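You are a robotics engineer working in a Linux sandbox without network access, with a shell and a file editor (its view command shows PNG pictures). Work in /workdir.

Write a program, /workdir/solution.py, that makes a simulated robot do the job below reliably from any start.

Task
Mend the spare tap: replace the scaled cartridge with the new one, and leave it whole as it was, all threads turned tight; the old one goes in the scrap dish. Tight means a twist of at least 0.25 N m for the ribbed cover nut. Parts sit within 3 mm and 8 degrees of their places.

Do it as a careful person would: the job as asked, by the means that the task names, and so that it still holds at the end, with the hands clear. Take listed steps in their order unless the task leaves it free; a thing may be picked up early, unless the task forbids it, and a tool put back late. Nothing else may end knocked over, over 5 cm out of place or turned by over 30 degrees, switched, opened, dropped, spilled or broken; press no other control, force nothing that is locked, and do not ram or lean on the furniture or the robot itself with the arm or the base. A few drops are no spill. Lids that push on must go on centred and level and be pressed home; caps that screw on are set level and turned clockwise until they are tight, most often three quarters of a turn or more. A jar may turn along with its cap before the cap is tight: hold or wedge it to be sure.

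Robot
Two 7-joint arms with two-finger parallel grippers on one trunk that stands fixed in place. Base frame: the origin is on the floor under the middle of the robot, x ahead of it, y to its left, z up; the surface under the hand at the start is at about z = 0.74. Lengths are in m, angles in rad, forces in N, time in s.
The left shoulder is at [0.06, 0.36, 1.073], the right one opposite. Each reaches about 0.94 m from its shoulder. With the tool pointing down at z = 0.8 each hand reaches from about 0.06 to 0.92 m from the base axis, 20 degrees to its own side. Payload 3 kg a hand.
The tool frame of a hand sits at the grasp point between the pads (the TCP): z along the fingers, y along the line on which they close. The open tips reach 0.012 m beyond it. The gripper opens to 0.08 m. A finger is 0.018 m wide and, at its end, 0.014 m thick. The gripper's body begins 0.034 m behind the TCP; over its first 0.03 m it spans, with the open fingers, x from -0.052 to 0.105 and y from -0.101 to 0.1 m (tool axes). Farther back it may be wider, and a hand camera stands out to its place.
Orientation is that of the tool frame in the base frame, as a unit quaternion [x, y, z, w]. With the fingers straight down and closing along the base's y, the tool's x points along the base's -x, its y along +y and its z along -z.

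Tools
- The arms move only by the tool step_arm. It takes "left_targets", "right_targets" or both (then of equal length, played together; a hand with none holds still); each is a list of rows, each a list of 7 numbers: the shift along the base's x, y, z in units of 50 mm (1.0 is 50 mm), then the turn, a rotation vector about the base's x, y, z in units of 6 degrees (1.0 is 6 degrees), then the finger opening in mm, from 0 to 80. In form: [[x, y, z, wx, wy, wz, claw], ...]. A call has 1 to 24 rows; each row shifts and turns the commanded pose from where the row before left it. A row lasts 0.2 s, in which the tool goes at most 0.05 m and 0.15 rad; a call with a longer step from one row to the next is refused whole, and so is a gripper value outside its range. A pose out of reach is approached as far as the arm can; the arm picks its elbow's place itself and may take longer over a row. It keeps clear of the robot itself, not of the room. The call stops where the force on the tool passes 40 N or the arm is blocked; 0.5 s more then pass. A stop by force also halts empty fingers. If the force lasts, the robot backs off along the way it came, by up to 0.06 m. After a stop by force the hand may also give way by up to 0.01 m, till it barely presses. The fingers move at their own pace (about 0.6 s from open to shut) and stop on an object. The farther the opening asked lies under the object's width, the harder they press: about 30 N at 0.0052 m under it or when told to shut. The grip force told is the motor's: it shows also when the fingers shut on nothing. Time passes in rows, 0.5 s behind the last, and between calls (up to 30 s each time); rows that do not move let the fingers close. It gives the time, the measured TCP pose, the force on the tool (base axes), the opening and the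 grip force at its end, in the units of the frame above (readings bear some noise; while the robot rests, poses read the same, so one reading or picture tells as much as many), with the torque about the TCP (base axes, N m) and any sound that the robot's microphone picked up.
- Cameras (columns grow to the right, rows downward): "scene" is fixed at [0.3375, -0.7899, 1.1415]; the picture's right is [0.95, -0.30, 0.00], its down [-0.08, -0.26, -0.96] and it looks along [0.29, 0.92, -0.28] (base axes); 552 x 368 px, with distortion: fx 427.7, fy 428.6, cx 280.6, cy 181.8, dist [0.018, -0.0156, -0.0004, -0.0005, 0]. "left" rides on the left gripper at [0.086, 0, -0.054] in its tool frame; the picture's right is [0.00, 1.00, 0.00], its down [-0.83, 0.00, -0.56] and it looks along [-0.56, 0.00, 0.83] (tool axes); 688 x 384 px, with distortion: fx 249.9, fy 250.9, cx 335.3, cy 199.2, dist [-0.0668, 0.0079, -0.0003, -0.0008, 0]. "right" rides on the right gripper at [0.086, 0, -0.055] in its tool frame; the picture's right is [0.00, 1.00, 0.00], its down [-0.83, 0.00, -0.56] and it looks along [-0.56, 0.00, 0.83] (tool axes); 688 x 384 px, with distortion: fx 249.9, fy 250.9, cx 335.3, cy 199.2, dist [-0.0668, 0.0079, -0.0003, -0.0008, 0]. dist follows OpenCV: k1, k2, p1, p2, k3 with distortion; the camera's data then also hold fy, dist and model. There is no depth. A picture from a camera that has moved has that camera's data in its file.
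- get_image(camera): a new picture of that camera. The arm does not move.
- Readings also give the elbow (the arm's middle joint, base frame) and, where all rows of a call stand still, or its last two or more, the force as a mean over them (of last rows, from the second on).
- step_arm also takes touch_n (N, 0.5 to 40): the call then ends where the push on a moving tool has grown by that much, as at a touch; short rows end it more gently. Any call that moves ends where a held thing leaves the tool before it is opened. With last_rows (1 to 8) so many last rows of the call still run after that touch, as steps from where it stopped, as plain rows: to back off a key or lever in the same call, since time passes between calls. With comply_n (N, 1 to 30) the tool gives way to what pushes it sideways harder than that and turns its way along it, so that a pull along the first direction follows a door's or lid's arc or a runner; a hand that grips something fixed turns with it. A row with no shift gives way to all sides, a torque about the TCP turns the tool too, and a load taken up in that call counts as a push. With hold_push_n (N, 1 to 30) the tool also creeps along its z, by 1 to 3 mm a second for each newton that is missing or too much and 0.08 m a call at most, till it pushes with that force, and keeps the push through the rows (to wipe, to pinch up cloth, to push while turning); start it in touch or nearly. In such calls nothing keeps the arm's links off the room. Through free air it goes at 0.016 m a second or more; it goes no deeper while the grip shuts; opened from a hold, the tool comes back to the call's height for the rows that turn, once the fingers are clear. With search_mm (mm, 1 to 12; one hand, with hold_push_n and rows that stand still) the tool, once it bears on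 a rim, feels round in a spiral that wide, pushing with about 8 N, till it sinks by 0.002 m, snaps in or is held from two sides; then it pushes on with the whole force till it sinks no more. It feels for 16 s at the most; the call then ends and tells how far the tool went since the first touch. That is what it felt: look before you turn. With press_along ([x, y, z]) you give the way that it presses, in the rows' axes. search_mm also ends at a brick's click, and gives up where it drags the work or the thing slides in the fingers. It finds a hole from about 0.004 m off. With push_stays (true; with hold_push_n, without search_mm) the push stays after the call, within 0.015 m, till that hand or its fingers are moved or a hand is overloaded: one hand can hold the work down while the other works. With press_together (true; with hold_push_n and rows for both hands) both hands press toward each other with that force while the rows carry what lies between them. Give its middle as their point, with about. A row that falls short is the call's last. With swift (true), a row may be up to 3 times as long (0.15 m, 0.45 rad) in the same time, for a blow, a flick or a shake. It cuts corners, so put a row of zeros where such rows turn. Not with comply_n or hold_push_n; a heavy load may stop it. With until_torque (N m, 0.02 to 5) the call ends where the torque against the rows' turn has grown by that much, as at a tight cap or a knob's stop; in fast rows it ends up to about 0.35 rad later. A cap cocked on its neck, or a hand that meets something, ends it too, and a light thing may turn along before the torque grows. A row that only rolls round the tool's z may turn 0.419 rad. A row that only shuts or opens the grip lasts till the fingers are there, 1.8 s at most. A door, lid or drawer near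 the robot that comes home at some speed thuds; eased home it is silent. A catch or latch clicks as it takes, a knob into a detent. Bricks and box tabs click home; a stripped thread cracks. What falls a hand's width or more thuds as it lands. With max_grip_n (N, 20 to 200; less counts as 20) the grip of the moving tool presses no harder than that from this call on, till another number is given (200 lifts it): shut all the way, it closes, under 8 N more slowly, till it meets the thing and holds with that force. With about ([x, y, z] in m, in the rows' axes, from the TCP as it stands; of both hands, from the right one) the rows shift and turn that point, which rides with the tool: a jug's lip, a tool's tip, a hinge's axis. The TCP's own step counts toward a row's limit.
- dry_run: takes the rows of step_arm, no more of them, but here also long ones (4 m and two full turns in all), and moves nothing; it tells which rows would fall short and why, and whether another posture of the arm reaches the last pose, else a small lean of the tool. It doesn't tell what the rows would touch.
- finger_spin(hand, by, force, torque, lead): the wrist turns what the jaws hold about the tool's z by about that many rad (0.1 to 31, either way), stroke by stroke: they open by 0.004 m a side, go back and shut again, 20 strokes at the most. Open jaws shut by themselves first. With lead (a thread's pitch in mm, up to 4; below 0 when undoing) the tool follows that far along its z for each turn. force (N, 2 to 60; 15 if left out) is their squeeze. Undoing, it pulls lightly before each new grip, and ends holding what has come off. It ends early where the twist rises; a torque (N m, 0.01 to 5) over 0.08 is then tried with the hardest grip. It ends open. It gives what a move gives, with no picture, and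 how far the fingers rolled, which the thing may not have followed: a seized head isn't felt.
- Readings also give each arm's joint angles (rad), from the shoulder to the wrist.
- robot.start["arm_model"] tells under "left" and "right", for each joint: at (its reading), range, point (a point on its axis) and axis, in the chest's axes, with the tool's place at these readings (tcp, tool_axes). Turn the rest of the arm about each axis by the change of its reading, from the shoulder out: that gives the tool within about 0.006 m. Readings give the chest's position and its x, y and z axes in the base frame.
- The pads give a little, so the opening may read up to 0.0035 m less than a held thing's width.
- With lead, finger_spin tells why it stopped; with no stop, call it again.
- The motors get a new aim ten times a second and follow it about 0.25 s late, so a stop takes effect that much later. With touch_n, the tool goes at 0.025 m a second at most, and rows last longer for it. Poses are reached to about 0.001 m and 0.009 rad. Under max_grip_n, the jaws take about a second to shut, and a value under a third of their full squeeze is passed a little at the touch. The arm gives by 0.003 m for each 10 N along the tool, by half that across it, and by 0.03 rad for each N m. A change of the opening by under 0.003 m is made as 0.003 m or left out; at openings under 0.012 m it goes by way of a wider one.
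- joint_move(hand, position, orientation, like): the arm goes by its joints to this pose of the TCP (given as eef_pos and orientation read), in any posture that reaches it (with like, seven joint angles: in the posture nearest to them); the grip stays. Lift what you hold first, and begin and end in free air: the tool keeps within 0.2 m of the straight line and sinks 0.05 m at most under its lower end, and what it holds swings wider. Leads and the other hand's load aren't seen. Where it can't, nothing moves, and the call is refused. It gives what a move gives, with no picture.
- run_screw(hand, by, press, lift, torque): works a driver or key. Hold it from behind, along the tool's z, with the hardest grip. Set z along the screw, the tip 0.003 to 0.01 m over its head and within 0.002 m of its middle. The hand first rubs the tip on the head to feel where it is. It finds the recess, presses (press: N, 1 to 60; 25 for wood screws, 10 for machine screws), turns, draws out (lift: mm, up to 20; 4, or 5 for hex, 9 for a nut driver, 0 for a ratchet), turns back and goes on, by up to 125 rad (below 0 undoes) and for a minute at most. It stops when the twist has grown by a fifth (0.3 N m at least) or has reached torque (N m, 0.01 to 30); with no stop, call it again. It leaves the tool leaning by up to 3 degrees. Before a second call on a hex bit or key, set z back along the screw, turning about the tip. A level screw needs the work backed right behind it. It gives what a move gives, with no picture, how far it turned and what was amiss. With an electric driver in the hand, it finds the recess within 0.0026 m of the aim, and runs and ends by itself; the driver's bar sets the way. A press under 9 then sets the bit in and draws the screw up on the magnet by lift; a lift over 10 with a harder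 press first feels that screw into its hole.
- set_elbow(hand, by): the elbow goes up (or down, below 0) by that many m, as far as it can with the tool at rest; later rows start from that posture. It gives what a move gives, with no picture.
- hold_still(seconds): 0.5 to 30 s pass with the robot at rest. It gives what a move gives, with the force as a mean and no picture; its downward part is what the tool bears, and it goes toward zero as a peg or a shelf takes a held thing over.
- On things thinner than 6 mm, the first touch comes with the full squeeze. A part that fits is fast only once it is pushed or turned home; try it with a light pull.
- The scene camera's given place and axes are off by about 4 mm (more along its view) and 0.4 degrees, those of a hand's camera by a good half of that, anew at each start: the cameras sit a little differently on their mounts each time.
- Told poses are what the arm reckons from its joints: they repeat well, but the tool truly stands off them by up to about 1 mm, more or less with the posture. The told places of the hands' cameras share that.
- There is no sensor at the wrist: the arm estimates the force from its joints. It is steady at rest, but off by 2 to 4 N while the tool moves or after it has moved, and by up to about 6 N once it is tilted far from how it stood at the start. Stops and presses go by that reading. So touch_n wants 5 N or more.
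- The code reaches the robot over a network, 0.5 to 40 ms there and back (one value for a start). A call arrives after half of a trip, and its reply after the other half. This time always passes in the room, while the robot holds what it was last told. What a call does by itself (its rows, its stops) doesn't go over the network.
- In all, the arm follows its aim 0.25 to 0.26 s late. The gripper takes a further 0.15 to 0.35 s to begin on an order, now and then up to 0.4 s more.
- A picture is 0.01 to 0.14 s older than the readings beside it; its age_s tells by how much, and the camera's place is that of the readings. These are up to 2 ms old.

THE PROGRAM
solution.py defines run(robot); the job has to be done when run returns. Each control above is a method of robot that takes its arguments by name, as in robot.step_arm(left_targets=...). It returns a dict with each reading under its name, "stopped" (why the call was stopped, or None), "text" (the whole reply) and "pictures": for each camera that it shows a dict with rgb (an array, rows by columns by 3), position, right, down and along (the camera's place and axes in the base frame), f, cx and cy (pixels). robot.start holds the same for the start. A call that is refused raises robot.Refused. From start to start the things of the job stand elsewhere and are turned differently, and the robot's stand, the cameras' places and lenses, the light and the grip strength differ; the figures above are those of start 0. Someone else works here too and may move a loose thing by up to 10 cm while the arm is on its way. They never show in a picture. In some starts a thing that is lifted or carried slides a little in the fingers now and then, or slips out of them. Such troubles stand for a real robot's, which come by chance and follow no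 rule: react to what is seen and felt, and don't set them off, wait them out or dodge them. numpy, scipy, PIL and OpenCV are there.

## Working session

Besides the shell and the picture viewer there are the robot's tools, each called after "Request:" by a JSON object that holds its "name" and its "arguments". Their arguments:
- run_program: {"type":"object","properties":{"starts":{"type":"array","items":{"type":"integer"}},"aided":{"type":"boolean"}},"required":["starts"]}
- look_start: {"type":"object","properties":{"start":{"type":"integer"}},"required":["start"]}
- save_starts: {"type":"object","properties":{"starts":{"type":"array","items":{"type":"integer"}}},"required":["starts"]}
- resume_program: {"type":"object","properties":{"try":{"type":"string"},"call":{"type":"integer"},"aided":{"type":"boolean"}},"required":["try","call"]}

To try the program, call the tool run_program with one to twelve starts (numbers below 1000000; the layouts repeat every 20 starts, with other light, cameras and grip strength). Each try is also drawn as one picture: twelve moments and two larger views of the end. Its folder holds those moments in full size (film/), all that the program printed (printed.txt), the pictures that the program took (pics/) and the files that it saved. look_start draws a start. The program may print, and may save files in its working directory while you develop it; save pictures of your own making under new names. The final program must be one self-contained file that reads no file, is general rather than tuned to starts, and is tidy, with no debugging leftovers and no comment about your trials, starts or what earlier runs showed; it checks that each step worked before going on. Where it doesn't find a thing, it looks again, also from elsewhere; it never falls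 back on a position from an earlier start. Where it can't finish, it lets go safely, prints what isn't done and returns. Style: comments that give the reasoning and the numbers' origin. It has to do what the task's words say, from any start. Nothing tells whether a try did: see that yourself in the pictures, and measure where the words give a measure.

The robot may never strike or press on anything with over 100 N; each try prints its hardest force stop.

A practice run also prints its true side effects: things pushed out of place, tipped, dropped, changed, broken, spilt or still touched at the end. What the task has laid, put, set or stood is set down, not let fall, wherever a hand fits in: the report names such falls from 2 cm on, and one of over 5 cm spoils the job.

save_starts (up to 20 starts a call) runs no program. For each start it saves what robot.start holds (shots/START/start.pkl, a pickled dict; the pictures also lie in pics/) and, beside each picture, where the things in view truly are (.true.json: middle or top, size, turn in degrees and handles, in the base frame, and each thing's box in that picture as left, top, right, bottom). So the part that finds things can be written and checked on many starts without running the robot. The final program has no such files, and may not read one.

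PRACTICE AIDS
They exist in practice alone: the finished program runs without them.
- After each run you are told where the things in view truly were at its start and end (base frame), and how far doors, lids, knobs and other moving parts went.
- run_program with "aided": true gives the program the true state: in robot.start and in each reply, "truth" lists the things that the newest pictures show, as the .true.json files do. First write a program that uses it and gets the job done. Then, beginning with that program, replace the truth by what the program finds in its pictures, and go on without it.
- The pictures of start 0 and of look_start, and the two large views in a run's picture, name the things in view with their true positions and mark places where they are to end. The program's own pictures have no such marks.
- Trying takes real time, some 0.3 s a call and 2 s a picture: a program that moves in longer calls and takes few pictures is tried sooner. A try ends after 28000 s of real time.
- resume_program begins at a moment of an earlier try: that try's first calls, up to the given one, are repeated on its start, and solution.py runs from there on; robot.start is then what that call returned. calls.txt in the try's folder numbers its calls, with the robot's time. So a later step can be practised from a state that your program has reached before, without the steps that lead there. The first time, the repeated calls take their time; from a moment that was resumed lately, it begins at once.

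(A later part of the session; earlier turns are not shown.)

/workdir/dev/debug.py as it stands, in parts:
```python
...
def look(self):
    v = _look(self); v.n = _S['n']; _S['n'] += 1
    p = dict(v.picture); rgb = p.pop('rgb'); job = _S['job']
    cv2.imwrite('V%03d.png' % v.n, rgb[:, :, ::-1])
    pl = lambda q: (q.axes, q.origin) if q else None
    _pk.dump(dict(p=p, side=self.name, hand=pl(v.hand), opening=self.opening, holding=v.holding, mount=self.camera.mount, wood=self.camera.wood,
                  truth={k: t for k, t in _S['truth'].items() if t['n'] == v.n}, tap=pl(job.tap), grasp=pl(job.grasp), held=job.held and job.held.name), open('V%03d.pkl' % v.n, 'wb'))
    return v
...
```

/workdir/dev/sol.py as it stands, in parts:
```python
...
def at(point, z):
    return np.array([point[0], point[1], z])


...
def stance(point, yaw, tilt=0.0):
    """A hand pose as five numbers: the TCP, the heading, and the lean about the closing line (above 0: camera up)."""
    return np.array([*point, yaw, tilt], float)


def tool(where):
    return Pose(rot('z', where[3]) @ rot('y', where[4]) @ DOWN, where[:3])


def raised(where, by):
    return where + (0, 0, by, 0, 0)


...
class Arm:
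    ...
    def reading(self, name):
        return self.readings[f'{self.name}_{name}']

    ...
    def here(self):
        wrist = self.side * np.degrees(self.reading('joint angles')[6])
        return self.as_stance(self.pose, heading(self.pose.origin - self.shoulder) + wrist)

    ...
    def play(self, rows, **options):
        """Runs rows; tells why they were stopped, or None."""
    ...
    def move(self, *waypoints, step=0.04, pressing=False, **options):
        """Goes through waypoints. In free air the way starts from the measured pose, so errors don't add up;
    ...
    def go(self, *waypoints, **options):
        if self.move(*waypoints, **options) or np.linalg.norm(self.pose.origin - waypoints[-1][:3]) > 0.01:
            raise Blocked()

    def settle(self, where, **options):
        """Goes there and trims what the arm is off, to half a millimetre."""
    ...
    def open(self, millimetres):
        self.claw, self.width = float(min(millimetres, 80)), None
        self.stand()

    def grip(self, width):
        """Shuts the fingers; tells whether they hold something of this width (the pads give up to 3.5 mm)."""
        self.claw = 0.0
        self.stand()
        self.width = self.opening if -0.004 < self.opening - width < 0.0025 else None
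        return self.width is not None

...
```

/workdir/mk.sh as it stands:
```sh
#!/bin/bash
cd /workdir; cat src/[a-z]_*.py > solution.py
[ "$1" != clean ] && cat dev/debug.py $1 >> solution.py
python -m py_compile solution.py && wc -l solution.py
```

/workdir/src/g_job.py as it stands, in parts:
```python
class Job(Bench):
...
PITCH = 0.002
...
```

```bash
cd /workdir && cat > dev/L <<'E'
#!/bin/bash
# L start from to [width]
d=$(ls -d /workdir/runs/*_start$1 | tail -1)
awk -v a=$2 -v b=$3 '$1>=a && $1<=b' $d/log.txt | sed 's/the force on the tool passed its limit at/LIMIT/; s/(the readings are from after.* \[/[/; s/  */ /g' | grep -v -E '^ ?[0-9]+ (plan_pick|find\(|pick\(|-> True)' | cut -c1-${4:-190}
E
chmod +x dev/L; dev/L 42 405 484; echo; dev/L 43 290 404;
```

```text
 406 grip(0.0510) -> True @[468.5 74.2 866.5 20.1 0.1] F[0.0, 0.1, 0.3] T0.07 op51.0 g25.9
 468 << fingers rolled: 14.696
 484 << fingers rolled: 1.1
 484 << stopped LIMIT 40 N [0.4681, 0.0739, 0.8655]

 295 candidates([V15,V16], new cartridge) -> [P([380.4 121.8 740. ] y0.0 l0.0 ag0.65 ex873 [0.66, 0.83, 0.45]),P([380.4 121.8 740. ] y0.0 l0.0 ag0.65 ex873 [0.66, 0.83, 0.45]),..] 
 295 -> P([380.1 121.7 740. ] y-57.0 l0.0 ag0.64 ex874 [0.67, 0.84, 0.41]) T[0.383, 0.121, 0.774] y32.0 t0 z[0.74, 0.809] @V16
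 295 -> P([380.1 121.7 740. ] y-57.0 l0.0 ag0.64 ex874 [0.67, 0.84, 0.41]) T[0.383, 0.121, 0.774] y32.0 t0 z[0.74, 0.809] @V16
 304 lower([380.1 121.7 803. 123. 0. ], 8.0000) -> False @[379.5 122.1 803.2 123. -0. ] F[0.3, -1.3, 0.6] T0.19 op31.3 g0.0
 306 grip(0.0090) -> True @[380.4 121.7 803.3 122.6 0.1] F[0.4, -1.6, 0.1] T0.05 op8.3 g39.6
 306 in_hand() -> P([-2.1 1.6 63.5] y-0.4 l176.0) T[0.382, 0.12, 0.775] y32.0 t1 z[0.74, 0.809] @V18 hand [380.4 121.7 803.3 122.6 0.1] grasp P([-0.3 0. 63.3] y-0.4 l179.7)
 314 in_hand() -> P([ 3.8 -0.4 65. ] y-0.4 l179.2) T[0.465, -0.075, 0.902] y-91.0 t1 z[0.867, 0.937] @V19 hand [466.7 -74.2 930.5 -0.2 -0.2] grasp P([-0.3 0. 63.3] y-0.4 l179.7)
 319 lower([467.8 -75.5 881.8 -0.3 0.1], 8.0000) -> True @[468.4 -75.4 888.1 -0.2 0.2] F[1.5, -0.5, 1.6] T0.24 op8.3 g39.7
 326 lower([468. -75.8 898.2 0.1 0. ], 12) -> True @[468.2 -75.8 906. 0.2 -0.2] F[-0.3, -0.5, 1.5] T0.21 op0.0 g28.5
 327 feel_top(0.8942) -> 0.8940 
 327 screw_nut_on()
 327 fetch(cover nut)
 327 inspect(cover nut, [489.7 100. 754.6])
 333 candidates([V20,V21], cover nut) -> [P([588.9 110. 765.5] y20.4 l90.0 ag0.87 ex894 [0.92, 0.82]),P([487.4 100.3 740. ] y0.0 l0.0 ag0.76 ex1530 [0.54, 0.98]),..] 
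 343 candidates([V22,V23], cover nut) -> [P([487.8 100.7 740. ] y0.0 l0.0 ag0.65 ex673 [0.38, 0.91]),P([637.3 87.1 769. ] y180.0 l180.0 ag0.45 ex922 [0.45]),..] 
 349 candidates([V24,V25], cover nut) -> [P([593.3 103.8 765.5] y62.3 l90.0 ag0.78 ex632 [0.99, 0.56]),P([487.4 100.4 740. ] y0.0 l0.0 ag0.73 ex1492 [0.48, 0.98]),..] 
 349 survey(0.0000)
 387 -> [V26,V27,..] 
 387 candidates([V26,V27,..], cover nut) -> [P([919.9 439.3 765.5] y12.0 l90.0 ag0.71 ex71 [0.71]),P([211.3 -57.9 769. ] y180.0 l180.0 ag0.55 ex366 [0.55]),..] 
 387 inspect(cover nut, [934.1 442.3 765.5])
 404 << stopped stopped in row 24 (left hand): LIMIT 40 N [0.8764, 0.4226, 1.1494]
 404 !! inspect Blocked()
 404 !! find Blocked()
 404 !! fetch Blocked()
 404 !! screw_nut_on Blocked()
 404 screw_nut_on()
 404 fetch(cover nut)
 404 survey(0.0000)
```

```bash
cd /workdir && dev/L 49 245 300; echo ...; dev/L 49 560 760;
```

```text
 264 grip(0.0510) -> True @[ 467.8 74. 869.4 -180.2 0.2] F[-0.2, 0.9, -0.1] T0.1 op51.2 g24.5
 273 -> False 
 273 take_nut_off()
 279 lower([467.5 74.2 870. 0.8 0. ], 6.0000) -> True @[467.2 73.6 884.5 0.3 0. ] F[-0.9, 1.2, 0.6] T-0.03 op30.4 g0.0
 280 feel_top(0.8660, 30) -> 0.8725 
 290 lower([ 467.5 74.2 862. -179.2 0. ], 8.0000) -> False @[ 467.6 73.2 861.6 -178.9 -0.3] F[-0.2, 0.0, 0.1] T0.08 op66.3 g0.1
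 293 grip(0.0510) -> True @[ 467.3 74. 861.9 -179.1 -0.1] F[0.0, 0.8, -1.1] T0.06 op51.2 g25.2
...
 577 grip(0.0510) -> True @[467.8 74.3 866.4 19.9 0.1] F[4.8, -4.4, -0.7] T-0.03 op50.7 g25.2
 595 grip(0.0510) -> True @[467.7 74.3 866.7 20. -0.1] F[-0.2, -0.5, -1.0] T-0.03 op50.7 g25.2
 646 << fingers rolled: 12.514
 646 << stopped the twist at the wrist rose to the torque asked for [0.468, 0.0742, 0.8636]
 658 lower([467.5 74.3 876.5 0.8 0. ], 6.0000) -> False @[466.9 73.4 878.4 0.7 0.3] F[-1.2, -0.3, 4.5] T0.02 op29.6 g0.0
 659 feel_top(0.8725, 30) -> 0.8664 
 659 -> False 
 659 screw_nut_on()
 659 fetch(cover nut)
 659 inspect(cover nut, [467.5 74.3 851.5])
 664 candidates([V25,V26], cover nut) -> [P([484.9 44.8 799. ] y180.0 l180.0 ag0.34 ex700 [0.34]),P([495.8 50.7 795.5] y151.1 l90.0 ag0.34 ex666 [0.81, 0.68, -0.48]),..] 
 674 candidates([V27,V28], cover nut) -> [P([390.2 144.2 765.5] y-175.8 l90.0 ag0.90 ex851 [0.98, 0.82]),P([449.6 42.3 770. ] y0.0 l0.0 ag0.24 ex256 [0.47, 0.02]),..] 
 681 candidates([V29,V30], cover nut) -> [P([509.2 68.7 795.5] y-152.8 l90.0 ag0.06 ex-303 [0.73, -0.31, -0.25]),P([338.2 116.1 740. ] y0.0 l0.0 ag0.00 ex-670 [1.0, -1.0])] 
 681 survey(0.0000)
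 719 -> [V31,V32,..] 
 719 candidates([V31,V32,..], cover nut) -> [P([ 522.8 -476. 765.5] y-126.5 l90.0 ag0.55 ex574 [0.63, 0.46]),P([ 524.8 -463.8 765.5] y-90.1 l90.0 ag0.45 ex520 [0.5, 0.4]),..] 
 719 inspect(cover nut, [ 514.1 -487.6 765.5])
 743 candidates([V39,V40], cover nut) -> [P([ 501.8 -494.8 769. ] y180.0 l180.0 ag0.46 ex996 [0.46]),P([ 501.6 -495.1 769. ] y180.0 l180.0 ag0.46 ex996 [0.46]),..] 
 743 -> P([ 505.3 -492.9 769. ] y180.0 l180.0 ag0.47 ex1021 [0.47]) T[0.468, 0.074, 0.852] y112.0 t0 z[0.837, 0.866] @V40
 743 -> P([ 505.3 -492.9 769. ] y180.0 l180.0 ag0.47 ex1021 [0.47]) T[0.468, 0.074, 0.852] y112.0 t0 z[0.837, 0.866] @V40
 743 -> False 
 743 -> False 
 743 screw_nut_on()
 743 fetch(cover nut)
 743 inspect(cover nut, [ 505.3 -492.9 754.5])
 754 << stopped stopped in row 9 (right hand): LIMIT 52 N [0.4552, -0.3593, 1.1553]
 754 !! inspect Blocked()
 754 !! find Blocked()
 754 !! fetch Blocked()
 754 !! screw_nut_on Blocked()
 754 screw_nut_on()
 754 fetch(cover nut)
 754 survey(0.0000)
```

```bash
cd /workdir && dev/L 52 305 375; echo ...; dev/L 52 520 565; echo; dev/L 53 300 345; echo; dev/L 48 82 100
```

```text
 308 candidates([V15,V16], new cartridge) -> [P([536.7 182.5 757.5] y81.6 l90.0 ag0.65 ex381 [0.31, 0.99]),P([574.9 116.1 740. ] y0.0 l0.0 ag0.62 ex822 [0.6, 0.81, 0.45]),..] 
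 314 candidates([V17,V18], new cartridge) -> [P([575.2 116.5 740. ] y0.0 l0.0 ag0.57 ex728 [0.62, 0.92, 0.18]),P([601. 201. 757.5] y154.0 l90.0 ag0.02 ex932 [0.9, 0.15, -1.0]),..] 
 320 candidates([V19,V20], new cartridge) -> [P([574.5 115.5 740. ] y0.0 l0.0 ag0.64 ex830 [0.59, 0.82, 0.52]),P([574.5 115.7 740. ] y0.0 l0.0 ag0.64 ex828 [0.59, 0.82, 0.5]),..] 
 320 -> P([574.8 115.1 740. ] y35.0 l0.0 ag0.62 ex834 [0.6, 0.82, 0.45]) T[0.576, 0.117, 0.774] y125.0 t0 z[0.74, 0.809] @V20
 320 -> P([574.8 115.1 740. ] y35.0 l0.0 ag0.62 ex834 [0.6, 0.82, 0.45]) T[0.576, 0.117, 0.774] y125.0 t0 z[0.74, 0.809] @V20
 328 lower([ 574.8 115.1 803. -145. 15. ], 8.0000) -> False @[ 574.4 114.9 802.5 -145.2 15. ] F[0.3, -2.2, 2.3] T0.07 op31.5 g0.0
 332 grip(0.0090) -> False @[ 574.8 114.4 802.5 -145.1 15.2] F[0.4, -1.8, -0.4] T0.08 op0.0 g21.5
 334 -> False 
 334 -> False 
 334 -> False 
 334 seat_new()
 334 fetch(new cartridge)
 334 inspect(new cartridge, [574.8 115.1 765. ])
 339 candidates([V22,V23], new cartridge) -> [P([506.6 140.2 740. ] y0.0 l0.0 ag0.58 ex838 [0.55, 0.87, 0.32]),P([534.1 183.2 757.5] y71.4 l90.0 ag0.09 ex376 [0.31, 0.96, -1.0]),..] 
 344 candidates([V24,V25], new cartridge) -> [P([506.9 141.4 740. ] y0.0 l0.0 ag0.63 ex884 [0.7, 0.86, 0.32]),P([507. 141.4 740. ] y0.0 l0.0 ag0.63 ex884 [0.7, 0.86, 0.32])] 
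 344 -> P([506.8 141.4 740. ] y18.9 l0.0 ag0.69 ex915 [0.7, 0.89, 0.48]) T[0.508, 0.143, 0.774] y122.0 t0 z[0.74, 0.809] @V25
 344 -> P([506.8 141.4 740. ] y18.9 l0.0 ag0.69 ex915 [0.7, 0.89, 0.48]) T[0.508, 0.143, 0.774] y122.0 t0 z[0.74, 0.809] @V25
 353 lower([506.8 141.4 803. 18.9 0. ], 8.0000) -> False @[507.6 140.4 803.2 18.8 -0. ] F[-0.4, -0.7, 0.5] T0.16 op30.9 g0.1
 355 grip(0.0090) -> True @[506.5 141.4 803.3 18.9 -0. ] F[0.2, -0.7, 0.1] T0.13 op8.4 g31.0
 355 in_hand() -> P([-2.6 0.2 62.4] y180.0 l175.6) T[0.508, 0.142, 0.775] y109.0 t0 z[0.74, 0.809] @V27 hand [506.5 141.4 803.3 18.9 -0. ] grasp P([-0.2 0. 63.3] y180.0 l179.9)
 364 in_hand() -> P([ 2.2 0.5 62.8] y180.0 l177.5) T[0.517, -0.077, 0.901] y-89.0 t0 z[0.867, 0.936] @V28 hand [ 519.9 -77.2 930. -179.2 -0.1] grasp P([-0.2 0. 63.3] y180.0 l179.9)
 368 lower([ 518.6 -75.8 881.8 -179.5 -0. ], 8.0000) -> True @[ 518.9 -75.7 888.4 -179.5 0.2] F[-1.4, -1.9, 1.8] T0.02 op8.4 g30.9
...
 520 feel_top(0.8665, 30) -> 0.8665 
 520 press_handle_on()
 520 fetch(handle)
 520 inspect(handle, [ 390.7 -200.3 763.7])
 526 candidates([V34,V35], handle) -> [P([ 406.6 -201.4 740. ] y179.5 l0.0 ag0.86 ex2788 [0.86]),P([ 406.8 -201.5 740. ] y179.4 l0.0 ag0.85 ex2784 [0.85]),..] 
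 526 -> P([ 406.4 -201.4 740. ] y179.4 l0.0 ag0.86 ex2797 [0.86]) T[0.366, -0.2, 0.763] y-90.0 t0 z[0.74, 0.786] @V35
 526 -> P([ 406.4 -201.4 740. ] y179.4 l0.0 ag0.86 ex2797 [0.86]) T[0.366, -0.2, 0.763] y-90.0 t0 z[0.74, 0.786] @V35
 534 lower([ 406.4 -201.4 759. -0.6 0. ], 8.0000) -> False @[ 406.4 -201.3 758.2 -0.3 -0. ] F[0.2, -0.8, 2.7] T-0.04 op65.7 g0.0
 540 grip(0.0440) -> True @[ 406.2 -201.3 759.3 -0.3 0. ] F[0.8, -0.5, 0.4] T-0.28 op43.8 g30.8
 540 in_hand() -> P([-2.6 0.2 20. ] y-0.8 l177.4) T[0.366, -0.201, 0.763] y-91.0 t0 z[0.74, 0.786] @V37 hand [ 406.2 -201.3 759.3 -0.3 0. ] grasp P([-0.2 0. 19.3] y0.3 l179.9)
 545 in_hand() -> P([-2.9 -0.1 18.5] y-0.2 l176.9) T[0.478, -0.076, 0.928] y-90.0 t0 z[0.905, 0.951] @V38 hand [518.5 -75.4 924.9 0.9 0. ] grasp P([-0.2 0. 19.3] y0.3 l179.9)
 548 lower([518.1 -75.9 880.3 0.8 0. ], 12.0000) -> True @[518.9 -76. 889.1 0.9 0.1] F[0.2, -1.0, 0.3] T-0.01 op43.8 g30.5
 556 lower([518.3 -75.9 907.6 0.5 0. ], 25) -> False @[518.7 -76.4 917. 0.3 -0.1] F[-4.6, 4.5, 19.2] T0.12 op0.0 g24.2
 557 !! feel_top Blocked()
 557 !! press_handle_on Blocked()
 557 press_handle_on()
 557 fetch(handle)
 557 inspect(handle, [504.1 -76.1 893.8])
 562 candidates([V39,V40], handle) -> [P([517. -84.8 770. ] y-88.5 l0.0 ag0.33 ex1008 [0.33]),P([520.4 -63.7 770. ] y-90.5 l0.0 ag0.24 ex726 [0.24])] 

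 302 lower([ 390.9 -120.7 801.2 -145.4 0.4]) -> True @[ 390.9 -120.4 808.6 -145.3 0.3] F[0.5, -0.2, 1.2] T0.11 op8.4 g32.9
 304 seat_new()
 304 fetch(new cartridge)
 304 inspect(new cartridge, [534.8 205.6 765. ])
 310 candidates([V15,V16], new cartridge) -> [P([534.5 206. 740. ] y0.0 l0.0 ag0.61 ex812 [0.59, 0.79, 0.45]),P([534.5 204.8 740. ] y0.0 l0.0 ag0.60 ex804 [0.58, 0.78, 0.45])] 
 310 -> P([534.4 206.1 740. ] y87.3 l0.0 ag0.61 ex816 [0.6, 0.81, 0.43]) T[0.534, 0.207, 0.774] y178.0 t0 z[0.74, 0.809] @V16
 310 -> P([534.4 206.1 740. ] y87.3 l0.0 ag0.61 ex816 [0.6, 0.81, 0.43]) T[0.534, 0.207, 0.774] y178.0 t0 z[0.74, 0.809] @V16
 317 lower([534.4 206.1 803. -92.7 15. ], 8.0000) -> False @[535.2 206.5 804. -93. 14.9] F[0.6, 0.0, 0.2] T0.19 op31.5 g0.1
 320 grip(0.0090) -> True @[535.1 205.6 804.9 -92.5 14.8] F[1.1, 0.3, 3.9] T0.12 op8.4 g33.0
 320 in_hand() -> P([-8.7 -0.7 65.9] y0.2 l165.2) T[0.535, 0.215, 0.775] y175.0 t0 z[0.74, 0.809] @V18 hand [535.1 205.6 804.9 -92.5 14.8] grasp P([-16.1 0. 62.9] y0.2 l165.2)
 326 in_hand() -> P([-7.6 -0.4 66.6] y0.2 l166.4) T[0.459, 0.024, 0.901] y-91.0 t0 z[0.867, 0.936] @V19 hand [469.5 24.6 931.7 1. 14.6] grasp P([-16.1 0. 62.9] y0.2 l165.2)
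 328 lower([469.2 24.3 883.4 1.3 14.8], 8.0000) -> True @[469.7 24.8 915.9 1.7 14.7] F[0.2, -1.2, 1.4] T0.14 op8.4 g32.9
 336 lower([468.7 24.5 899. 1. 0. ], 12) -> False @[469.2 24.2 899.8 0.9 -0.2] F[-0.2, 0.4, 4.6] T0.15 op0.0 g22.6
 337 feel_top(0.8950) -> 0.8878 
 337 -> False 
 337 seat_new()
 337 fetch(new cartridge)
 337 inspect(new cartridge, [469.3 25. 876. ])
 343 candidates([V20,V21], new cartridge) -> [P([470.3 32.7 787.5] y-90.6 l90.0 ag-0.12 ex505 [0.49, 0.15, -1.0]),P([472.5 32.5 787.5] y-93.6 l90.0 ag-0.12 ex504 [0.49, 0.14, -1.0])] 
 343 survey(0.0000)

 82 grip(0.0440) -> True @[469.1 24.3 887.3 1.1 0.3] F[0.4, 2.4, 0.9] T0.12 op43.7 g35.9
 83 << heard: pop
 83 set_down([[0.0726,[420. 200. 743.]],[0.0714,[510. 200. 743.]],..], 0.7400, 0.3407)
 87 << heard: thud
 87 << stopped stopped in row 9 (left hand): the held thing left the tool; the commanded pose is now the measured one [0.4348, 0.1972, 0.9429]
 87 !! set_down Slipped()
 87 !! take_handle_off Slipped()
 90 inspect(handle, [419.8 199.5 763.9])
 96 candidates([V13,V14], handle) -> [P([523.1 133.4 740. ] y24.5 l0.0 ag0.57 ex1044 [0.57]),P([440.8 182.6 740. ] y-30.9 l0.0 ag-0.72 ex-2013 [-0.72])] 
```

```bash
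cd /workdir && dev/L 49 95 275 | cut -c1-130; echo; dev/L 48 400 530 | cut -c1-210; cat runs/014_start49/calls.txt | sed -n 95,104p
```

```text
 101 lower([467.2 73.8 870. 0.8 0. ], 6.0000) -> True @[466.3 73.6 878.6 0.6 0.1] F[-0.6, -0.3, 1.0] T-0.04 op29.9 g0.0
 102 feel_top(0.8660, 30) -> 0.8666 
 112 lower([ 467.2 73.8 862. -179.2 0. ], 8.0000) -> False @[ 466.5 74.1 861.2 -179.2 0.1] F[-0.1, 0.2, -0.6] T0.1 op65.8 g0.0
 116 grip(0.0510) -> True @[ 467.1 74.1 862.4 -179.2 0.1] F[1.0, -0.4, -0.8] T-0.06 op50.7 g25.3
 122 grip(0.0510) -> True @[467.5 73.9 861.7 -89. -0.1] F[5.6, -2.2, -1.2] T-0.07 op50.7 g24.5
 129 grip(0.0510) -> True @[467.6 74.2 862.2 1. 0.1] F[0.4, -0.3, -0.1] T0.0 op50.7 g24.4
 130 centre_on_nut() -> None 
 138 grip(0.0510) -> True @[ 467.1 74.3 861.9 -179.8 -0.1] F[-0.8, 1.4, 2.2] T-0.05 op50.7 g25.3
 154 grip(0.0510) -> True @[ 468. 74.2 863.2 -180.2 0.1] F[1.1, -1.2, 0.5] T-0.02 op50.7 g25.3
 172 grip(0.0510) -> True @[ 467.1 74.1 864.9 -180.1 -0. ] F[0.2, -0.2, 0.3] T0.12 op51.0 g24.7
 189 grip(0.0510) -> True @[ 467.6 74.1 865. -180.1 -0.3] F[0.6, -0.2, -0.2] T0.04 op51.2 g25.0
 207 grip(0.0510) -> True @[ 467.5 74.1 866.7 -180.2 0. ] F[-0.3, 0.1, -0.5] T0.01 op51.2 g24.9
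 225 grip(0.0510) -> True @[ 467.8 74.3 867.5 -180.2 0.3] F[0.7, 2.1, -0.7] T0.01 op51.5 g25.4
 244 grip(0.0510) -> True @[ 467.1 73.9 868.6 -179.7 -0.1] F[-0.1, 0.2, -0.4] T0.01 op51.5 g24.6
 264 grip(0.0510) -> True @[ 467.8 74. 869.4 -180.2 0.2] F[-0.2, 0.9, -0.1] T0.1 op51.2 g24.5
 273 -> False 
 273 take_nut_off()

 417 grip(0.0510) -> True @[468.7 24.2 866.5 15.7 -0.1] F[-2.1, 0.7, -1.4] T-0.07 op51.2 g36.7
 467 << fingers rolled: 12.13
 467 << stopped the twist at the wrist rose to the torque asked for [0.4678, 0.0242, 0.8641]
 478 lower([468.2 24.1 870.8 1. 0. ], 6.0000) -> True @[468. 24.1 878.7 1.4 -0. ] F[-1.7, -0.5, 1.4] T-0.04 op30.1 g0.1
 479 feel_top(0.8668, 30) -> 0.8667 
 479 press_handle_on()
 479 fetch(handle)
 479 inspect(handle, [534.1 136.2 764. ])
 486 candidates([V29,V30], handle) -> [P([520.3 136. 740. ] y2.4 l0.0 ag0.61 ex1942 [0.61]),P([520.3 136. 740. ] y2.4 l0.0 ag0.61 ex1941 [0.61]),..] 
 486 -> P([518.7 136.2 740. ] y2.1 l0.0 ag0.62 ex1949 [0.62]) T[0.562, 0.136, 0.757] y-90.0 t175 z[0.728, 0.786] @V30
 486 -> P([518.7 136.2 740. ] y2.1 l0.0 ag0.62 ex1949 [0.62]) T[0.562, 0.136, 0.757] y-90.0 t175 z[0.728, 0.786] @V30
 496 lower([ 518.7 136.2 759. -152.9 0. ], 8.0000) -> False @[ 518.8 136.8 758.7 -153.1 -0.1] F[0.7, 0.2, 1.0] T0.03 op66.3 g0.1
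 501 grip(0.0440) -> True @[ 519.1 136.3 759.2 -152.6 0.2] F[-1.5, 0.6, -0.6] T-0.15 op42.5 g35.9
 501 in_hand() -> P([-9.9 0.9 19.7] y25.1 l159.2) T[0.561, 0.137, 0.757] y-91.0 t174 z[0.728, 0.786] @V32 hand [ 519.1 136.3 759.2 -152.6 0.2] grasp P([-0.4 0. 19.2] y25.3 l179.8)
 509 in_hand() -> P([-8. -0.7 13.3] y30.4 l150.7) T[0.426, 0.024, 0.921] y87.0 t175 z[0.893, 0.95] @V33 hand [468.2 23.6 923.8 25.7 -0.2] grasp P([-0.4 0. 19.2] y25.3 l179.8)
 514 lower([467.9 23.9 880.2 26.3 0.2], 12.0000) -> True @[467.5 23.4 912.8 26.2 0.2] F[-1.9, -0.6, 1.8] T0.01 op42.5 g35.4
 523 lower([468.2 24.1 907.6 1. 0. ], 25) -> False @[468.2 24.1 907.6 0.8 -0.3] F[-0.8, -2.0, -0.4] T-0.09 op0.0 g28.2
 524 feel_top(0.9036) -> 0.8956 
 524 -> False 
 524 press_handle_on()
 524 fetch(handle)
 524 inspect(handle, [452.8 23.4 917.6])
 529 candidates([V34,V35], handle) -> [P([464.5 35.1 770. ] y-87.9 l0.0 ag0.20 ex625 [0.2]),P([464.9 35.5 770. ] y-88.3 l0.0 ag0.20 ex633 [0.2]),..] 
 529 survey(0.0000)
95 189.4 s step_arm
96 194.7 s step_arm
97 196.1 s step_arm
98 197.2 s step_arm
99 202.6 s step_arm
100 203.8 s step_arm
101 204.5 s step_arm
102 205.2 s step_arm
103 206.9 s step_arm
104 212.2 s step_arm
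```

```bash
cd /workdir && grep -n -B14 -A3 finger_spin runs/014_start50/calls.txt | cut -d- -f2- | tr '\n' ';'; echo; dev/L 50 350 450 | cut -c1-150; for s in 42 43 44 45 46 47 48 49 50 51 52 53; do grep -h in_hand runs/014_start$s/log.txt | sed -E 's/.*(\] y-?[0-9.]+ t[0-9]+).*/\1/; s/.* t//' | tr '\n' ' '; echo -n " | "; done; for s in 42 44 49 50; do awk '/centre_on_nut/{f=1} f&&/grip\(/{printf "%s ", $(NF-1)} /set_down/{if(f)exit}' runs/014_start$s/log.txt; echo; done
```

```text
191 351.7 s step_arm;192 357.1 s step_arm;193 358.2 s step_arm;194 358.9 s step_arm;195 360.5 s step_arm;196 365.9 s step_arm;197 367.0 s step_arm;198 367.9 s step_arm;199 373.2 s step_arm;200 374.4 s step_arm;201 375.1 s step_arm;202 375.8 s step_arm;203 376.6 s step_arm;204 378.0 s step_arm;205:205 435.2 s finger_spin;206 436.3 s step_arm;207 437.6 s step_arm;208 441.2 s step_arm;
 360 grip(0.0510) -> True @[517.3 23.8 867.3 185. -0.4] F[-0.1, 0.9, -0.5] T-0.07 op50.5 g33.8
 378 grip(0.0510) -> True @[516.9 23.7 865.7 184.7 -0.1] F[-1.8, 1.3, -2.8] T0.06 op50.8 g33.9
 435 << fingers rolled: 12.113
 435 << stopped the twist at the wrist rose to the torque asked for [0.5173, 0.0233, 0.8624]
 445 lower([517.4 23.6 869.7 0.3 0. ], 6.0000) -> True @[517.6 23.4 877.5 0.2 0.1] F[-0.6, 0.1, -0.4] T0.04 op29.7 g0.0
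 446 feel_top(0.8657, 30) -> 0.8655 
 446 press_handle_on()
 446 fetch(handle)
 446 inspect(handle, [429.7 180. 763.9])
1 0 0 0 0 0  | 1 1  | 1 0 0 0 0 0  | 0 0 0 1 0 0  | 0 0 0 0 0 0  | 0 0 0 0 0 1  | 0 0 0 0 174 175 0 0  | 0 0 0 0  | 0 0 0 0 0 0  | 0 1 0 1 0 0  | 0 0 0 0 0 0  | 0 0  | op50.6 op50.8 op51.0 op51.3 op51.5 op51.5 op51.3 
op51.2 op51.2 op51.2 op51.2 op51.2 op51.2 op50.5 
op50.7 op50.7 op51.0 op51.2 op51.2 op51.5 op51.5 op51.2 op51.2 op51.2 op51.0 op51.2 op50.7 op50.7 op51.2 op51.2 op51.5 op51.5 
op51.0 op51.2 op51.2 op51.0 op51.0 op50.8 
```

```bash
cd /workdir && cat > dev/x1.py <<'E'

def run(robot):
    j = Job(robot); arm = j.arm = j.main = j.arms[0]
    c = np.array([0.5174, 0.0236, 0]); arm.claw = 0; z = arm.height
    T = lambda: '%.1f z%.1f T%.2f Fz%.1f' % (arm.here[3], arm.height * 1000, arm.reading('torque')[2], arm.reading('ft_force')[2])
    for k in range(3):
        z -= PITCH * 200 / 360
        print(arm.move(stance(at(c, z), -15), until_torque=0.2), T())
        arm.open(64); arm.settle(stance(at(c, z), 185)); arm.grip(0.051); print('grip', T())
    y = 185
    for k in range(60):
        y -= 3
        r = arm.play([[0, 0, 0, 0, 0, -0.5, 0]] + [[0] * 7] * 3)
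        print(T(), [l for l in arm.readings['text'].split('\n') if 'heard' in l], r or '', end=' | ')
        if abs(arm.reading('torque')[2]) > 0.15: n = locals().get('n', 0) + 1
        if locals().get('n', 0) > 14: break
E
./mk.sh dev/x1.py
```

```text
1244 solution.py
```

Request:
{"name": "resume_program", "arguments": {"try": "014_start50", "call": 204}}

```text
start 50: the program ran to its end; ended at 497 s after 70 calls; force stops 0; side effects: tap nut is still touched; picture: runs/015_start50/film.png
truly, at the start (base frame, m): new cartridge middle [0.381, 0.062, 0.774], turned -88.0 degrees; ribbed cover nut middle [0.518, 0.024, 0.852], turned -90.0 degrees; tap handle middle [0.479, 0.024, 0.892], turned -90.0 degrees; scrap dish top [0.467, -0.12, 0.744], turned 73.0 degrees; scrap dish middle [0.467, -0.12, 0.751], turned -107.0 degrees; filter housing middle [0.553, 0.319, 0.8], turned 90.0 degrees; leaflet middle [0.723, 0.042, 0.873], turned -89.0 degrees; swan-neck spout middle [0.35, 0.386, 0.833], turned -90.0 degrees
truly, at the end (base frame, m): new cartridge middle [0.517, 0.024, 0.859], turned -89.0 degrees; ribbed cover nut middle [0.518, 0.024, 0.852], turned 76.0 degrees; tap handle middle [0.407, 0.176, 0.763], turned -79.0 degrees; scaled cartridge middle [0.466, -0.118, 0.778], turned -164.0 degrees; scrap dish top [0.467, -0.12, 0.744], turned 73.0 degrees; scrap dish middle [0.467, -0.12, 0.751], turned -107.0 degrees; leaflet middle [0.723, 0.042, 0.873], turned -89.0 degrees; filter housing middle [0.553, 0.319, 0.8], turned 90.0 degrees; swan-neck spout middle [0.35, 0.386, 0.833], turned -90.0 degrees; inlet elbow middle [0.386, 0.436, 0.769], turned -90.0 degrees; vent stopper middle [0.378, 0.484, 0.764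], turned -90.0 degrees; filter housing middle [0.503, 0.409, 0.8], turned 90.0 degrees; filter housing middle [0.623, 0.409, 0.8], turned 90.0 degrees; flow knob middle [0.378, 0.579, 0.75], turned 90.0 degrees; fitting stand middle [0.378, 0.434, 0.752], turned -90.0 degrees; sealing ring middle [0.378, 0.716, 0.758], turned 90.0 degrees
None -15.4 z864.5 T0.04 Fz-1.0
grip 184.8 z864.3 T-0.06 Fz-2.1
None -15.1 z862.9 T-0.10 Fz-4.7
grip 184.8 z862.6 T0.06 Fz-0.2
None -15.3 z861.3 T-0.01 Fz0.4
grip 185.2 z862.1 T-0.07 Fz0.9
182.2 z862.1 T-0.20 Fz0.3 []  | 179.4 z862.1 T-0.12 Fz0.6 []  | 176.3 z862.0 T-0.11 Fz-0.9 []  | 173.5 z862.0 T-0.08 Fz-0.3 []  | 170.4 z862.0 T-0.17 Fz2.6 []  | 167.1 z862.0 T-0.10 Fz-1.0 []  | 164.3 z862.0 T-0.02 Fz0.9 []  | 161.5 z862.0 T-0.09 Fz-1.8 []  | 158.3 z862.0 T0.01 Fz1.5 []  | 155.0 z862.0 T-0.06 Fz1.1 []  | 152.3 z862.0 T-0.03 Fz-0.7 []  | 149.1 z862.0 T-0.20 Fz-0.4 []  | 146.4 z862.0 T-0.07 Fz2.8 []  | 143.2 z862.0 T-0.11 Fz-0.4 []  | 140.1 z862.0 T0.05 Fz1.8 []  | 137.3 z862.0 T0.03 Fz2.7 []  | 134.5 z862.0 T-0.03 Fz-0.7 []  | 131.2 z862.0 T-0.04 Fz-0.7 []  | 128.0 z862.0 T-0.11 Fz-0.4 []  | 125.3 z862.0 T-0.09 Fz-0.3 []  | 122.5 z862.0 T-0.04 Fz-0.9 []  | 119.3 z862.0 T-0.09 Fz-0.8 []  | 116.5 z862.0 T-0.16 Fz-4.2 []  | 113.3 z862.0 T-0.11 Fz-2.5 []  | 110.2 z862.0 T-0.17 Fz-6.1 []  | 107.2 z862.0 T0.02 Fz-2.5 []  | 104.1 z862.0 T-0.09 Fz-4.7 []  | 101.4 z862.0 T-0.02 Fz-4.9 []  | 98.5 z862.0 T0.20 Fz-3.9 []  | 95.8 z862.0 T0.01 Fz-5.4 []  | 92.9 z862.1 T0.15 Fz-6.2 []  | 89.7 z862.3 T0.04 Fz-2.6 []  | 86.7 z862.5 T0.17 Fz-1.0 []  | 83.4 z862.6 T-0.15 Fz-3.5 []  | 80.8 z862.7 T0.06 Fz-1.0 []  | 78.1 z862.8 T0.36 Fz-2.5 []  | 75.4 z862.9 T0.56 Fz-0.7 []  | 72.4 z863.0 T0.45 Fz-0.8 []  | 69.0 z863.1 T0.08 Fz-1.0 []  | 65.8 z863.0 T0.13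 Fz-0.2 []  | 62.3 z862.9 T-0.03 Fz-0.5 []  | 59.3 z862.9 T0.19 Fz-0.1 []  | 56.2 z862.8 T-0.27 Fz-0.5 []  | 53.9 z862.7 T0.41 Fz0.0 []  | 51.3 z862.7 T0.42 Fz-0.3 []  | 48.1 z862.6 T0.30 Fz-0.3 []  |
```

```bash
cd /workdir && grep -m1 finger_spin runs/014_start42/calls.txt; cat > dev/x1.py <<'E'

def run(robot):
    j = Job(robot); arm = j.arm = j.main = j.arms[1]
    c = np.array([0.4684, 0.0743, 0]); arm.claw = 0; z = arm.height
    T = lambda: '%.1f z%.1f T%.2f Fz%.1f op%.1f' % (arm.here[3], arm.height * 1000, arm.reading('torque')[2], arm.reading('ft_force')[2], arm.opening * 1000)
    for k in range(4):
        z = max(z - PITCH * 200 / 360, 0.862)
        r = arm.move(stance(at(c, z), -180), until_torque=0.25); print(r and r[:90], T())
        if r: break
        arm.open(64); arm.settle(stance(at(c, z), 20)); arm.grip(0.051)
    for rate, lim in ((1, 0.3), (1, 0.4), (1, 0.5), (1, 0.7), (0.33, 0.3), (0.33, 0.4), (0.33, 0.5), (3, 0.5), (3, 0.8), (3, 1.2)):
        arm.open(64); arm.settle(stance(at(c, z), 0)); arm.grip(0.051)
        r = arm.play([[0, 0, 0, 0, 0, -rate, 0]] * min(24, int(12 / rate)), until_torque=lim)
        print(rate, lim, bool(r), T(), [l for l in arm.readings['text'].split('\n') if 'heard' in l], [t['yaw'] for t in arm.look() and arm.readings['truth'] if 'nut' in t['name']])
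    arm.open(70); arm.go(raised(arm.here, 0.06))
E
./mk.sh dev/x1.py
```

```text
222 468.2 s finger_spin
1243 solution.py
```

Request:
{"name": "resume_program", "arguments": {"try": "014_start42", "call": 221, "aided": true}}

```text
start 42: the program ran to its end; ended at 536 s after 83 calls; force stops 2, the hardest at 40 N; side effects: none; picture: runs/016_start42/film.png
truly, at the start (base frame, m): new cartridge middle [0.286, 0.085, 0.774], turned -57.0 degrees; ribbed cover nut middle [0.468, 0.074, 0.852], turned -90.0 degrees; tap handle middle [0.429, 0.074, 0.892], turned -90.0 degrees; scrap dish top [0.374, -0.054, 0.744], turned 109.0 degrees; filter housing middle [0.503, 0.369, 0.8], turned 90.0 degrees; filter housing middle [0.573, 0.459, 0.8], turned 90.0 degrees; filter housing middle [0.453, 0.459, 0.8], turned 90.0 degrees; swan-neck spout middle [0.3, 0.436, 0.833], turned -90.0 degrees; leaflet middle [0.751, 0.104, 0.873], turned -92.0 degrees
truly, at the end (base frame, m): new cartridge middle [0.467, 0.074, 0.859], turned -91.0 degrees; ribbed cover nut middle [0.468, 0.074, 0.852], turned -91.0 degrees; tap handle middle [0.395, 0.251, 0.763], turned -92.0 degrees; scaled cartridge middle [0.374, -0.051, 0.778], turned -143.0 degrees; scrap dish top [0.374, -0.054, 0.744], turned 109.0 degrees; scrap dish middle [0.374, -0.054, 0.751], turned -71.0 degrees; leaflet middle [0.751, 0.104, 0.873], turned -92.0 degrees; filter housing middle [0.503, 0.369, 0.8], turned 90.0 degrees; filter housing middle [0.453, 0.459, 0.8], turned 90.0 degrees; swan-neck spout middle [0.3, 0.436, 0.833], turned -90.0 degrees; red tea towel middle [0.478, -0.514, 0.763], its own corners [[0.444, -0.43, 0.741], [0.386, -0.519, 0.742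], [0.445, -0.635, 0.754], [0.613, -0.434, 0.741]], 19% lying open; filter housing middle [0.573, 0.459, 0.8], turned 90.0 degrees
None -179.9 z865.3 T0.08 Fz-1.4 op51.0
None -180.2 z864.9 T-0.06 Fz5.4 op51.3
None -180.0 z863.4 T-0.01 Fz0.4 op51.3
stopped in row 14 (left hand): the torque grew by the amount asked; the commanded pose is  -67.0 z862.9 T-0.28 Fz0.5 op51.3
1 0.3 True -16.2 z861.9 T-0.48 Fz0.6 op50.6 [] [-83.0]
1 0.4 True -1.1 z861.9 T-0.01 Fz0.5 op51.5 [] [-83.0]
1 0.5 False -71.4 z862.0 T0.56 Fz2.2 op51.5 [] [-86.0]
1 0.7 False -71.4 z862.1 T0.32 Fz1.2 op51.5 [] [-87.0]
0.33 0.3 True 0.2 z861.7 T-0.18 Fz-0.1 op50.8 [] [-87.0]
0.33 0.4 True 0.3 z861.7 T-0.14 Fz0.3 op50.8 [] [-87.0]
0.33 0.5 True -43.2 z862.0 T0.15 Fz0.0 op50.6 [] [-87.0]
3 0.5 False -71.2 z861.7 T0.64 Fz-0.4 op51.3 [] [-89.0]
3 0.8 True -14.0 z861.8 T-0.15 Fz-0.9 op51.5 [] [-90.0]
3 1.2 False -71.2 z862.1 T0.52 Fz0.0 op50.8 [] [-91.0]
```

```bash
cd /workdir && grep -E "in_hand|lower" runs/014_start50/log.txt | tail -14 | cut -c1-40,150-290; grep get_image runs/014_start50/calls.txt | tail -12 | tr '\n' ';'; cat > dev/x1.py <<'E'

def run(robot):
    j = Job(robot); arm = j.arm = j.main = j.arms[0]
    arm.claw = 0; h = arm.here
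    kind = 0 if arm.opening < 0.02 else 1 if arm.opening > 0.048 else 2
    above = (0.042, 0.07, 0.036)[kind]
    home = stance((0.5174, 0.0236, h[2] - above), round(h[3] / 5) * 5)
    if kind == 0: home[:2] = h[:2]
    start = (0.032, 0.03, 0.026)[kind]
    ex = tool(home).axes[:, 0]; ey = tool(home).axes[:, 1]
    cases = [(0,0,0,0),(1.5,0,0,0),(-1.5,0,0,0),(3,0,0,0),(-3,0,0,0),(0,3,0,0),(4.5,0,0,0),(-4.5,0,0,0)] + ([] if kind == 1 else [(0,0,5,0),(0,0,-5,0),(0,0,10,0),(0,0,-10,0),(0,0,16,0)]) + [(0,0,0,3),(0,0,0,-3),(0,0,0,6),(0,0,0,-6),(0,0,0,10),(0,0,0,0)]
    for dx, dy, yaw, tilt in cases:
        w = home + np.r_[(dx * ex + dy * ey) / 1000, yaw, tilt]
        arm.settle(raised(w, start + 0.004), step=0.01)
        r = arm.move(raised(w, -0.006), step=0.002, touch_n=6)
        z = arm.height; F = arm.reading('ft_force'); hd = [l for l in arm.readings['text'].split('\n') if 'heard' in l]
        arm.move(raised(w, start + 0.004), step=0.006)
        hd += [l for l in arm.readings['text'].split('\n') if 'heard' in l]
        arm.look(); t = [(t['tilt'], t['yaw'], t['centre']) for t in arm.readings['truth'] if ('new', 'nut', 'handle')[kind] in t['name']]
        print((dx, dy, yaw, tilt), 'z%.1f' % ((z - home[2]) * 1000), F[:2], *hd, *t)
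E
./mk.sh dev/x1.py
```

```text
 294     in_hand() -> P([-1.9  1.3 65.4]p P([-0.3  0.  63.4] y-0.2 l180.0)
 298   in_hand() -> P([ 2.2  1.6 64.7] y P([-0.3  0.  63.4] y-0.2 l180.0)
 303   lower([517.1  23.6 881.9   0.1   
 311     lower([517.4  23.6 897.4   0.3 
 328       lower([360.3 -38.8 765.   75.
 333     in_hand() -> P([ 0.5  0.9 26.9]rasp P([ 0.5  0.  25.3] y-104.6 l179.7)
 340   in_hand() -> P([ 1.4  0.5 19. ] y P([ 0.5  0.  25.3] y-104.6 l179.7)
 344   lower([517.4  23.6 860.  185.    
 445     lower([517.4  23.6 869.7   0.3 
 460       lower([444.7 184.1 759.   10.
 464     in_hand() -> P([-1.7  0.4 20.4] P([ 0.4  0.  19.5] y0.2 l179.9)
 469   in_hand() -> P([-0.3  0.2 15.8] y([ 0.4  0.  19.5] y0.2 l179.9)
 472   lower([517.8  23.6 880.5   0.5   
 480     lower([517.4  23.6 907.6   0.3 
154 294.2 s get_image;157 298.4 s get_image;169 314.8 s get_image;172 317.3 s get_image;175 324.3 s get_image;182 333.0 s get_image;185 339.5 s get_image;214 448.9 s get_image;217 452.2 s get_image;220 456.0 s get_image;226 464.1 s get_image;229 468.8 s get_image;1248 solution.py
```

Request:
{"name": "resume_program", "arguments": {"try": "014_start50", "call": 157, "aided": true}}

```text
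start 50: the program ran to its end; ended at 422 s after 107 calls; force stops 0; side effects: tap cartridge is still touched; picture: runs/017_start50/film.png
truly, at the start (base frame, m): new cartridge middle [0.381, 0.062, 0.774], turned -88.0 degrees; ribbed cover nut middle [0.518, 0.024, 0.852], turned -90.0 degrees; tap handle middle [0.479, 0.024, 0.892], turned -90.0 degrees; scrap dish top [0.467, -0.12, 0.744], turned 73.0 degrees; scrap dish middle [0.467, -0.12, 0.751], turned -107.0 degrees; filter housing middle [0.553, 0.319, 0.8], turned 90.0 degrees; leaflet middle [0.723, 0.042, 0.873], turned -89.0 degrees; swan-neck spout middle [0.35, 0.386, 0.833], turned -90.0 degrees
truly, at the end (base frame, m): new cartridge middle [0.517, 0.024, 0.896], turned -90.0 degrees; ribbed cover nut middle [0.361, -0.039, 0.754], turned -18.0 degrees; tap handle middle [0.407, 0.176, 0.763], turned -79.0 degrees; scaled cartridge middle [0.466, -0.118, 0.778], turned -164.0 degrees; scrap dish top [0.467, -0.12, 0.744], turned 73.0 degrees; leaflet middle [0.723, 0.042, 0.873], turned -89.0 degrees; scrap dish middle [0.467, -0.12, 0.751], turned -107.0 degrees; filter housing middle [0.553, 0.319, 0.8], turned 90.0 degrees; swan-neck spout middle [0.35, 0.386, 0.833], turned -90.0 degrees; inlet elbow middle [0.386, 0.436, 0.769], turned -90.0 degrees; vent stopper middle [0.378, 0.484, 0.764], turned -90.0 degrees; filter housing middle [0.503, 0.409, 0.8], turned 90.0 degrees; flow knob middle [0.378, 0.579, 0.75], turned 90.0 degrees; fitting stand middle [0.378, 0.434, 0.752], turned -90.0 degrees; filter housing middle [0.623, 0.409, 0.8], turned 90.0 degrees; sealing ring middle [0.378, 0.716, 0.758], turned 90.0 degrees
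(0, 0, 0, 0) z-0.4 [-1.3, -0.4] (0, -89.0, [0.516, 0.024, 0.896])
(1.5, 0, 0, 0) z-0.3 [-0.2, 0.2] (0, -89.0, [0.514, 0.025, 0.896])
(-1.5, 0, 0, 0) z21.8 [-3.1, -1.0] (1, -90.0, [0.52, 0.025, 0.896])
(3, 0, 0, 0) z23.6 [1.4, -0.4] (0, -90.0, [0.513, 0.025, 0.895])
(-3, 0, 0, 0) z25.4 [0.3, -1.8] (1, -90.0, [0.519, 0.024, 0.896])
(0, 3, 0, 0) z25.5 [-0.2, -0.2] (1, -90.0, [0.517, 0.027, 0.896])
(4.5, 0, 0, 0) z25.7 [-0.6, -0.7] (1, -90.0, [0.512, 0.025, 0.895])
(-4.5, 0, 0, 0) z25.4 [-0.8, 0.0] (1, -90.0, [0.521, 0.024, 0.896])
(0, 0, 5, 0) z7.8 [-1.8, -0.5] (1, -85.0, [0.517, 0.024, 0.896])
(0, 0, -5, 0) z7.8 [-1.1, 0.6] (0, -95.0, [0.516, 0.025, 0.896])
(0, 0, 10, 0) z7.7 [-0.5, 0.8] (0, -79.0, [0.516, 0.025, 0.896])
(0, 0, -10, 0) z7.7 [-0.8, 0.4] (0, -100.0, [0.516, 0.025, 0.896])
(0, 0, 16, 0) z7.6 [0.3, -2.2] (0, -74.0, [0.516, 0.025, 0.896])
(0, 0, 0, 3) z24.8 [0.6, -0.1] (3, -90.0, [0.515, 0.024, 0.896])
(0, 0, 0, -3) z22.6 [-2.5, -1.0] (3, -90.0, [0.52, 0.024, 0.896])
(0, 0, 0, 6) z24.9 [0.0, -0.3] (6, -90.0, [0.513, 0.024, 0.896])
(0, 0, 0, -6) z24.9 [-2.1, -1.1] (6, -90.0, [0.52, 0.024, 0.895])
(0, 0, 0, 10) z25.1 [-0.9, 0.2] (10, -90.0, [0.511, 0.024, 0.896])
(0, 0, 0, 0) z-0.2 [-2.3, 0.5] (0, -90.0, [0.517, 0.024, 0.896])
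```

Request:
{"name": "resume_program", "arguments": {"try": "014_start50", "call": 185, "aided": true}}

```text
start 50: the program ran to its end; ended at 426 s after 79 calls; force stops 0; side effects: tap nut is still touched; picture: runs/018_start50/film.png
truly, at the start (base frame, m): new cartridge middle [0.381, 0.062, 0.774], turned -88.0 degrees; ribbed cover nut middle [0.518, 0.024, 0.852], turned -90.0 degrees; tap handle middle [0.479, 0.024, 0.892], turned -90.0 degrees; scrap dish top [0.467, -0.12, 0.744], turned 73.0 degrees; scrap dish middle [0.467, -0.12, 0.751], turned -107.0 degrees; filter housing middle [0.553, 0.319, 0.8], turned 90.0 degrees; leaflet middle [0.723, 0.042, 0.873], turned -89.0 degrees; swan-neck spout middle [0.35, 0.386, 0.833], turned -90.0 degrees
truly, at the end (base frame, m): new cartridge middle [0.517, 0.024, 0.859], turned -88.0 degrees; ribbed cover nut middle [0.52, 0.023, 0.884], turned 95.0 degrees; tap handle middle [0.407, 0.176, 0.763], turned -79.0 degrees; scaled cartridge middle [0.466, -0.118, 0.778], turned -164.0 degrees; scrap dish top [0.467, -0.12, 0.744], turned 73.0 degrees; leaflet middle [0.723, 0.042, 0.873], turned -89.0 degrees; scrap dish middle [0.467, -0.12, 0.751], turned -107.0 degrees; filter housing middle [0.553, 0.319, 0.8], turned 90.0 degrees; swan-neck spout middle [0.35, 0.386, 0.833], turned -90.0 degrees; inlet elbow middle [0.386, 0.436, 0.769], turned -90.0 degrees; vent stopper middle [0.378, 0.484, 0.764], turned -90.0 degrees; filter housing middle [0.503, 0.409, 0.8], turned 90.0 degrees; filter housing middle [0.623, 0.409, 0.8], turned 90.0 degrees; flow knob middle [0.378, 0.579, 0.75], turned 90.0 degrees; fitting stand middle [0.378, 0.434, 0.752], turned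 -90.0 degrees; sealing ring middle [0.378, 0.716, 0.758], turned 90.0 degrees
(0, 0, 0, 0) z6.2 [-1.3, 0.0] (0, 94.0, [0.52, 0.024, 0.886])
(1.5, 0, 0, 0) z13.0 [-0.1, -1.0] (1, 94.0, [0.521, 0.024, 0.886])
(-1.5, 0, 0, 0) z6.5 [-0.2, -1.2] (0, 94.0, [0.517, 0.024, 0.885])
(3, 0, 0, 0) z22.5 [0.2, 0.0] (0, 94.0, [0.522, 0.023, 0.885])
(-3, 0, 0, 0) z6.9 [-0.2, 0.1] (0, 94.0, [0.516, 0.023, 0.885])
(0, 3, 0, 0) z22.2 [0.7, -0.7] (1, 94.0, [0.52, 0.021, 0.886])
(4.5, 0, 0, 0) z24.3 [0.3, -0.7] (1, 94.0, [0.524, 0.024, 0.885])
(-4.5, 0, 0, 0) z7.2 [1.2, 2.1] (0, 94.0, [0.514, 0.024, 0.884])
(0, 0, 0, 3) z23.7 [-1.8, -0.2] (2, 94.0, [0.521, 0.024, 0.885])
(0, 0, 0, -3) z8.5 [-3.2, -1.0] (4, 94.0, [0.52, 0.024, 0.884])
(0, 0, 0, 6) z24.3 [-1.4, -0.1] (4, 95.0, [0.521, 0.024, 0.885])
(0, 0, 0, -6) z13.7 [-0.4, 0.0] (8, 95.0, [0.518, 0.024, 0.884])
(0, 0, 0, 10) z24.8 [-2.1, 0.9] (6, 95.0, [0.522, 0.025, 0.886])
(0, 0, 0, 0) z15.0 [-1.3, 2.3] (3, 95.0, [0.52, 0.023, 0.884])
```

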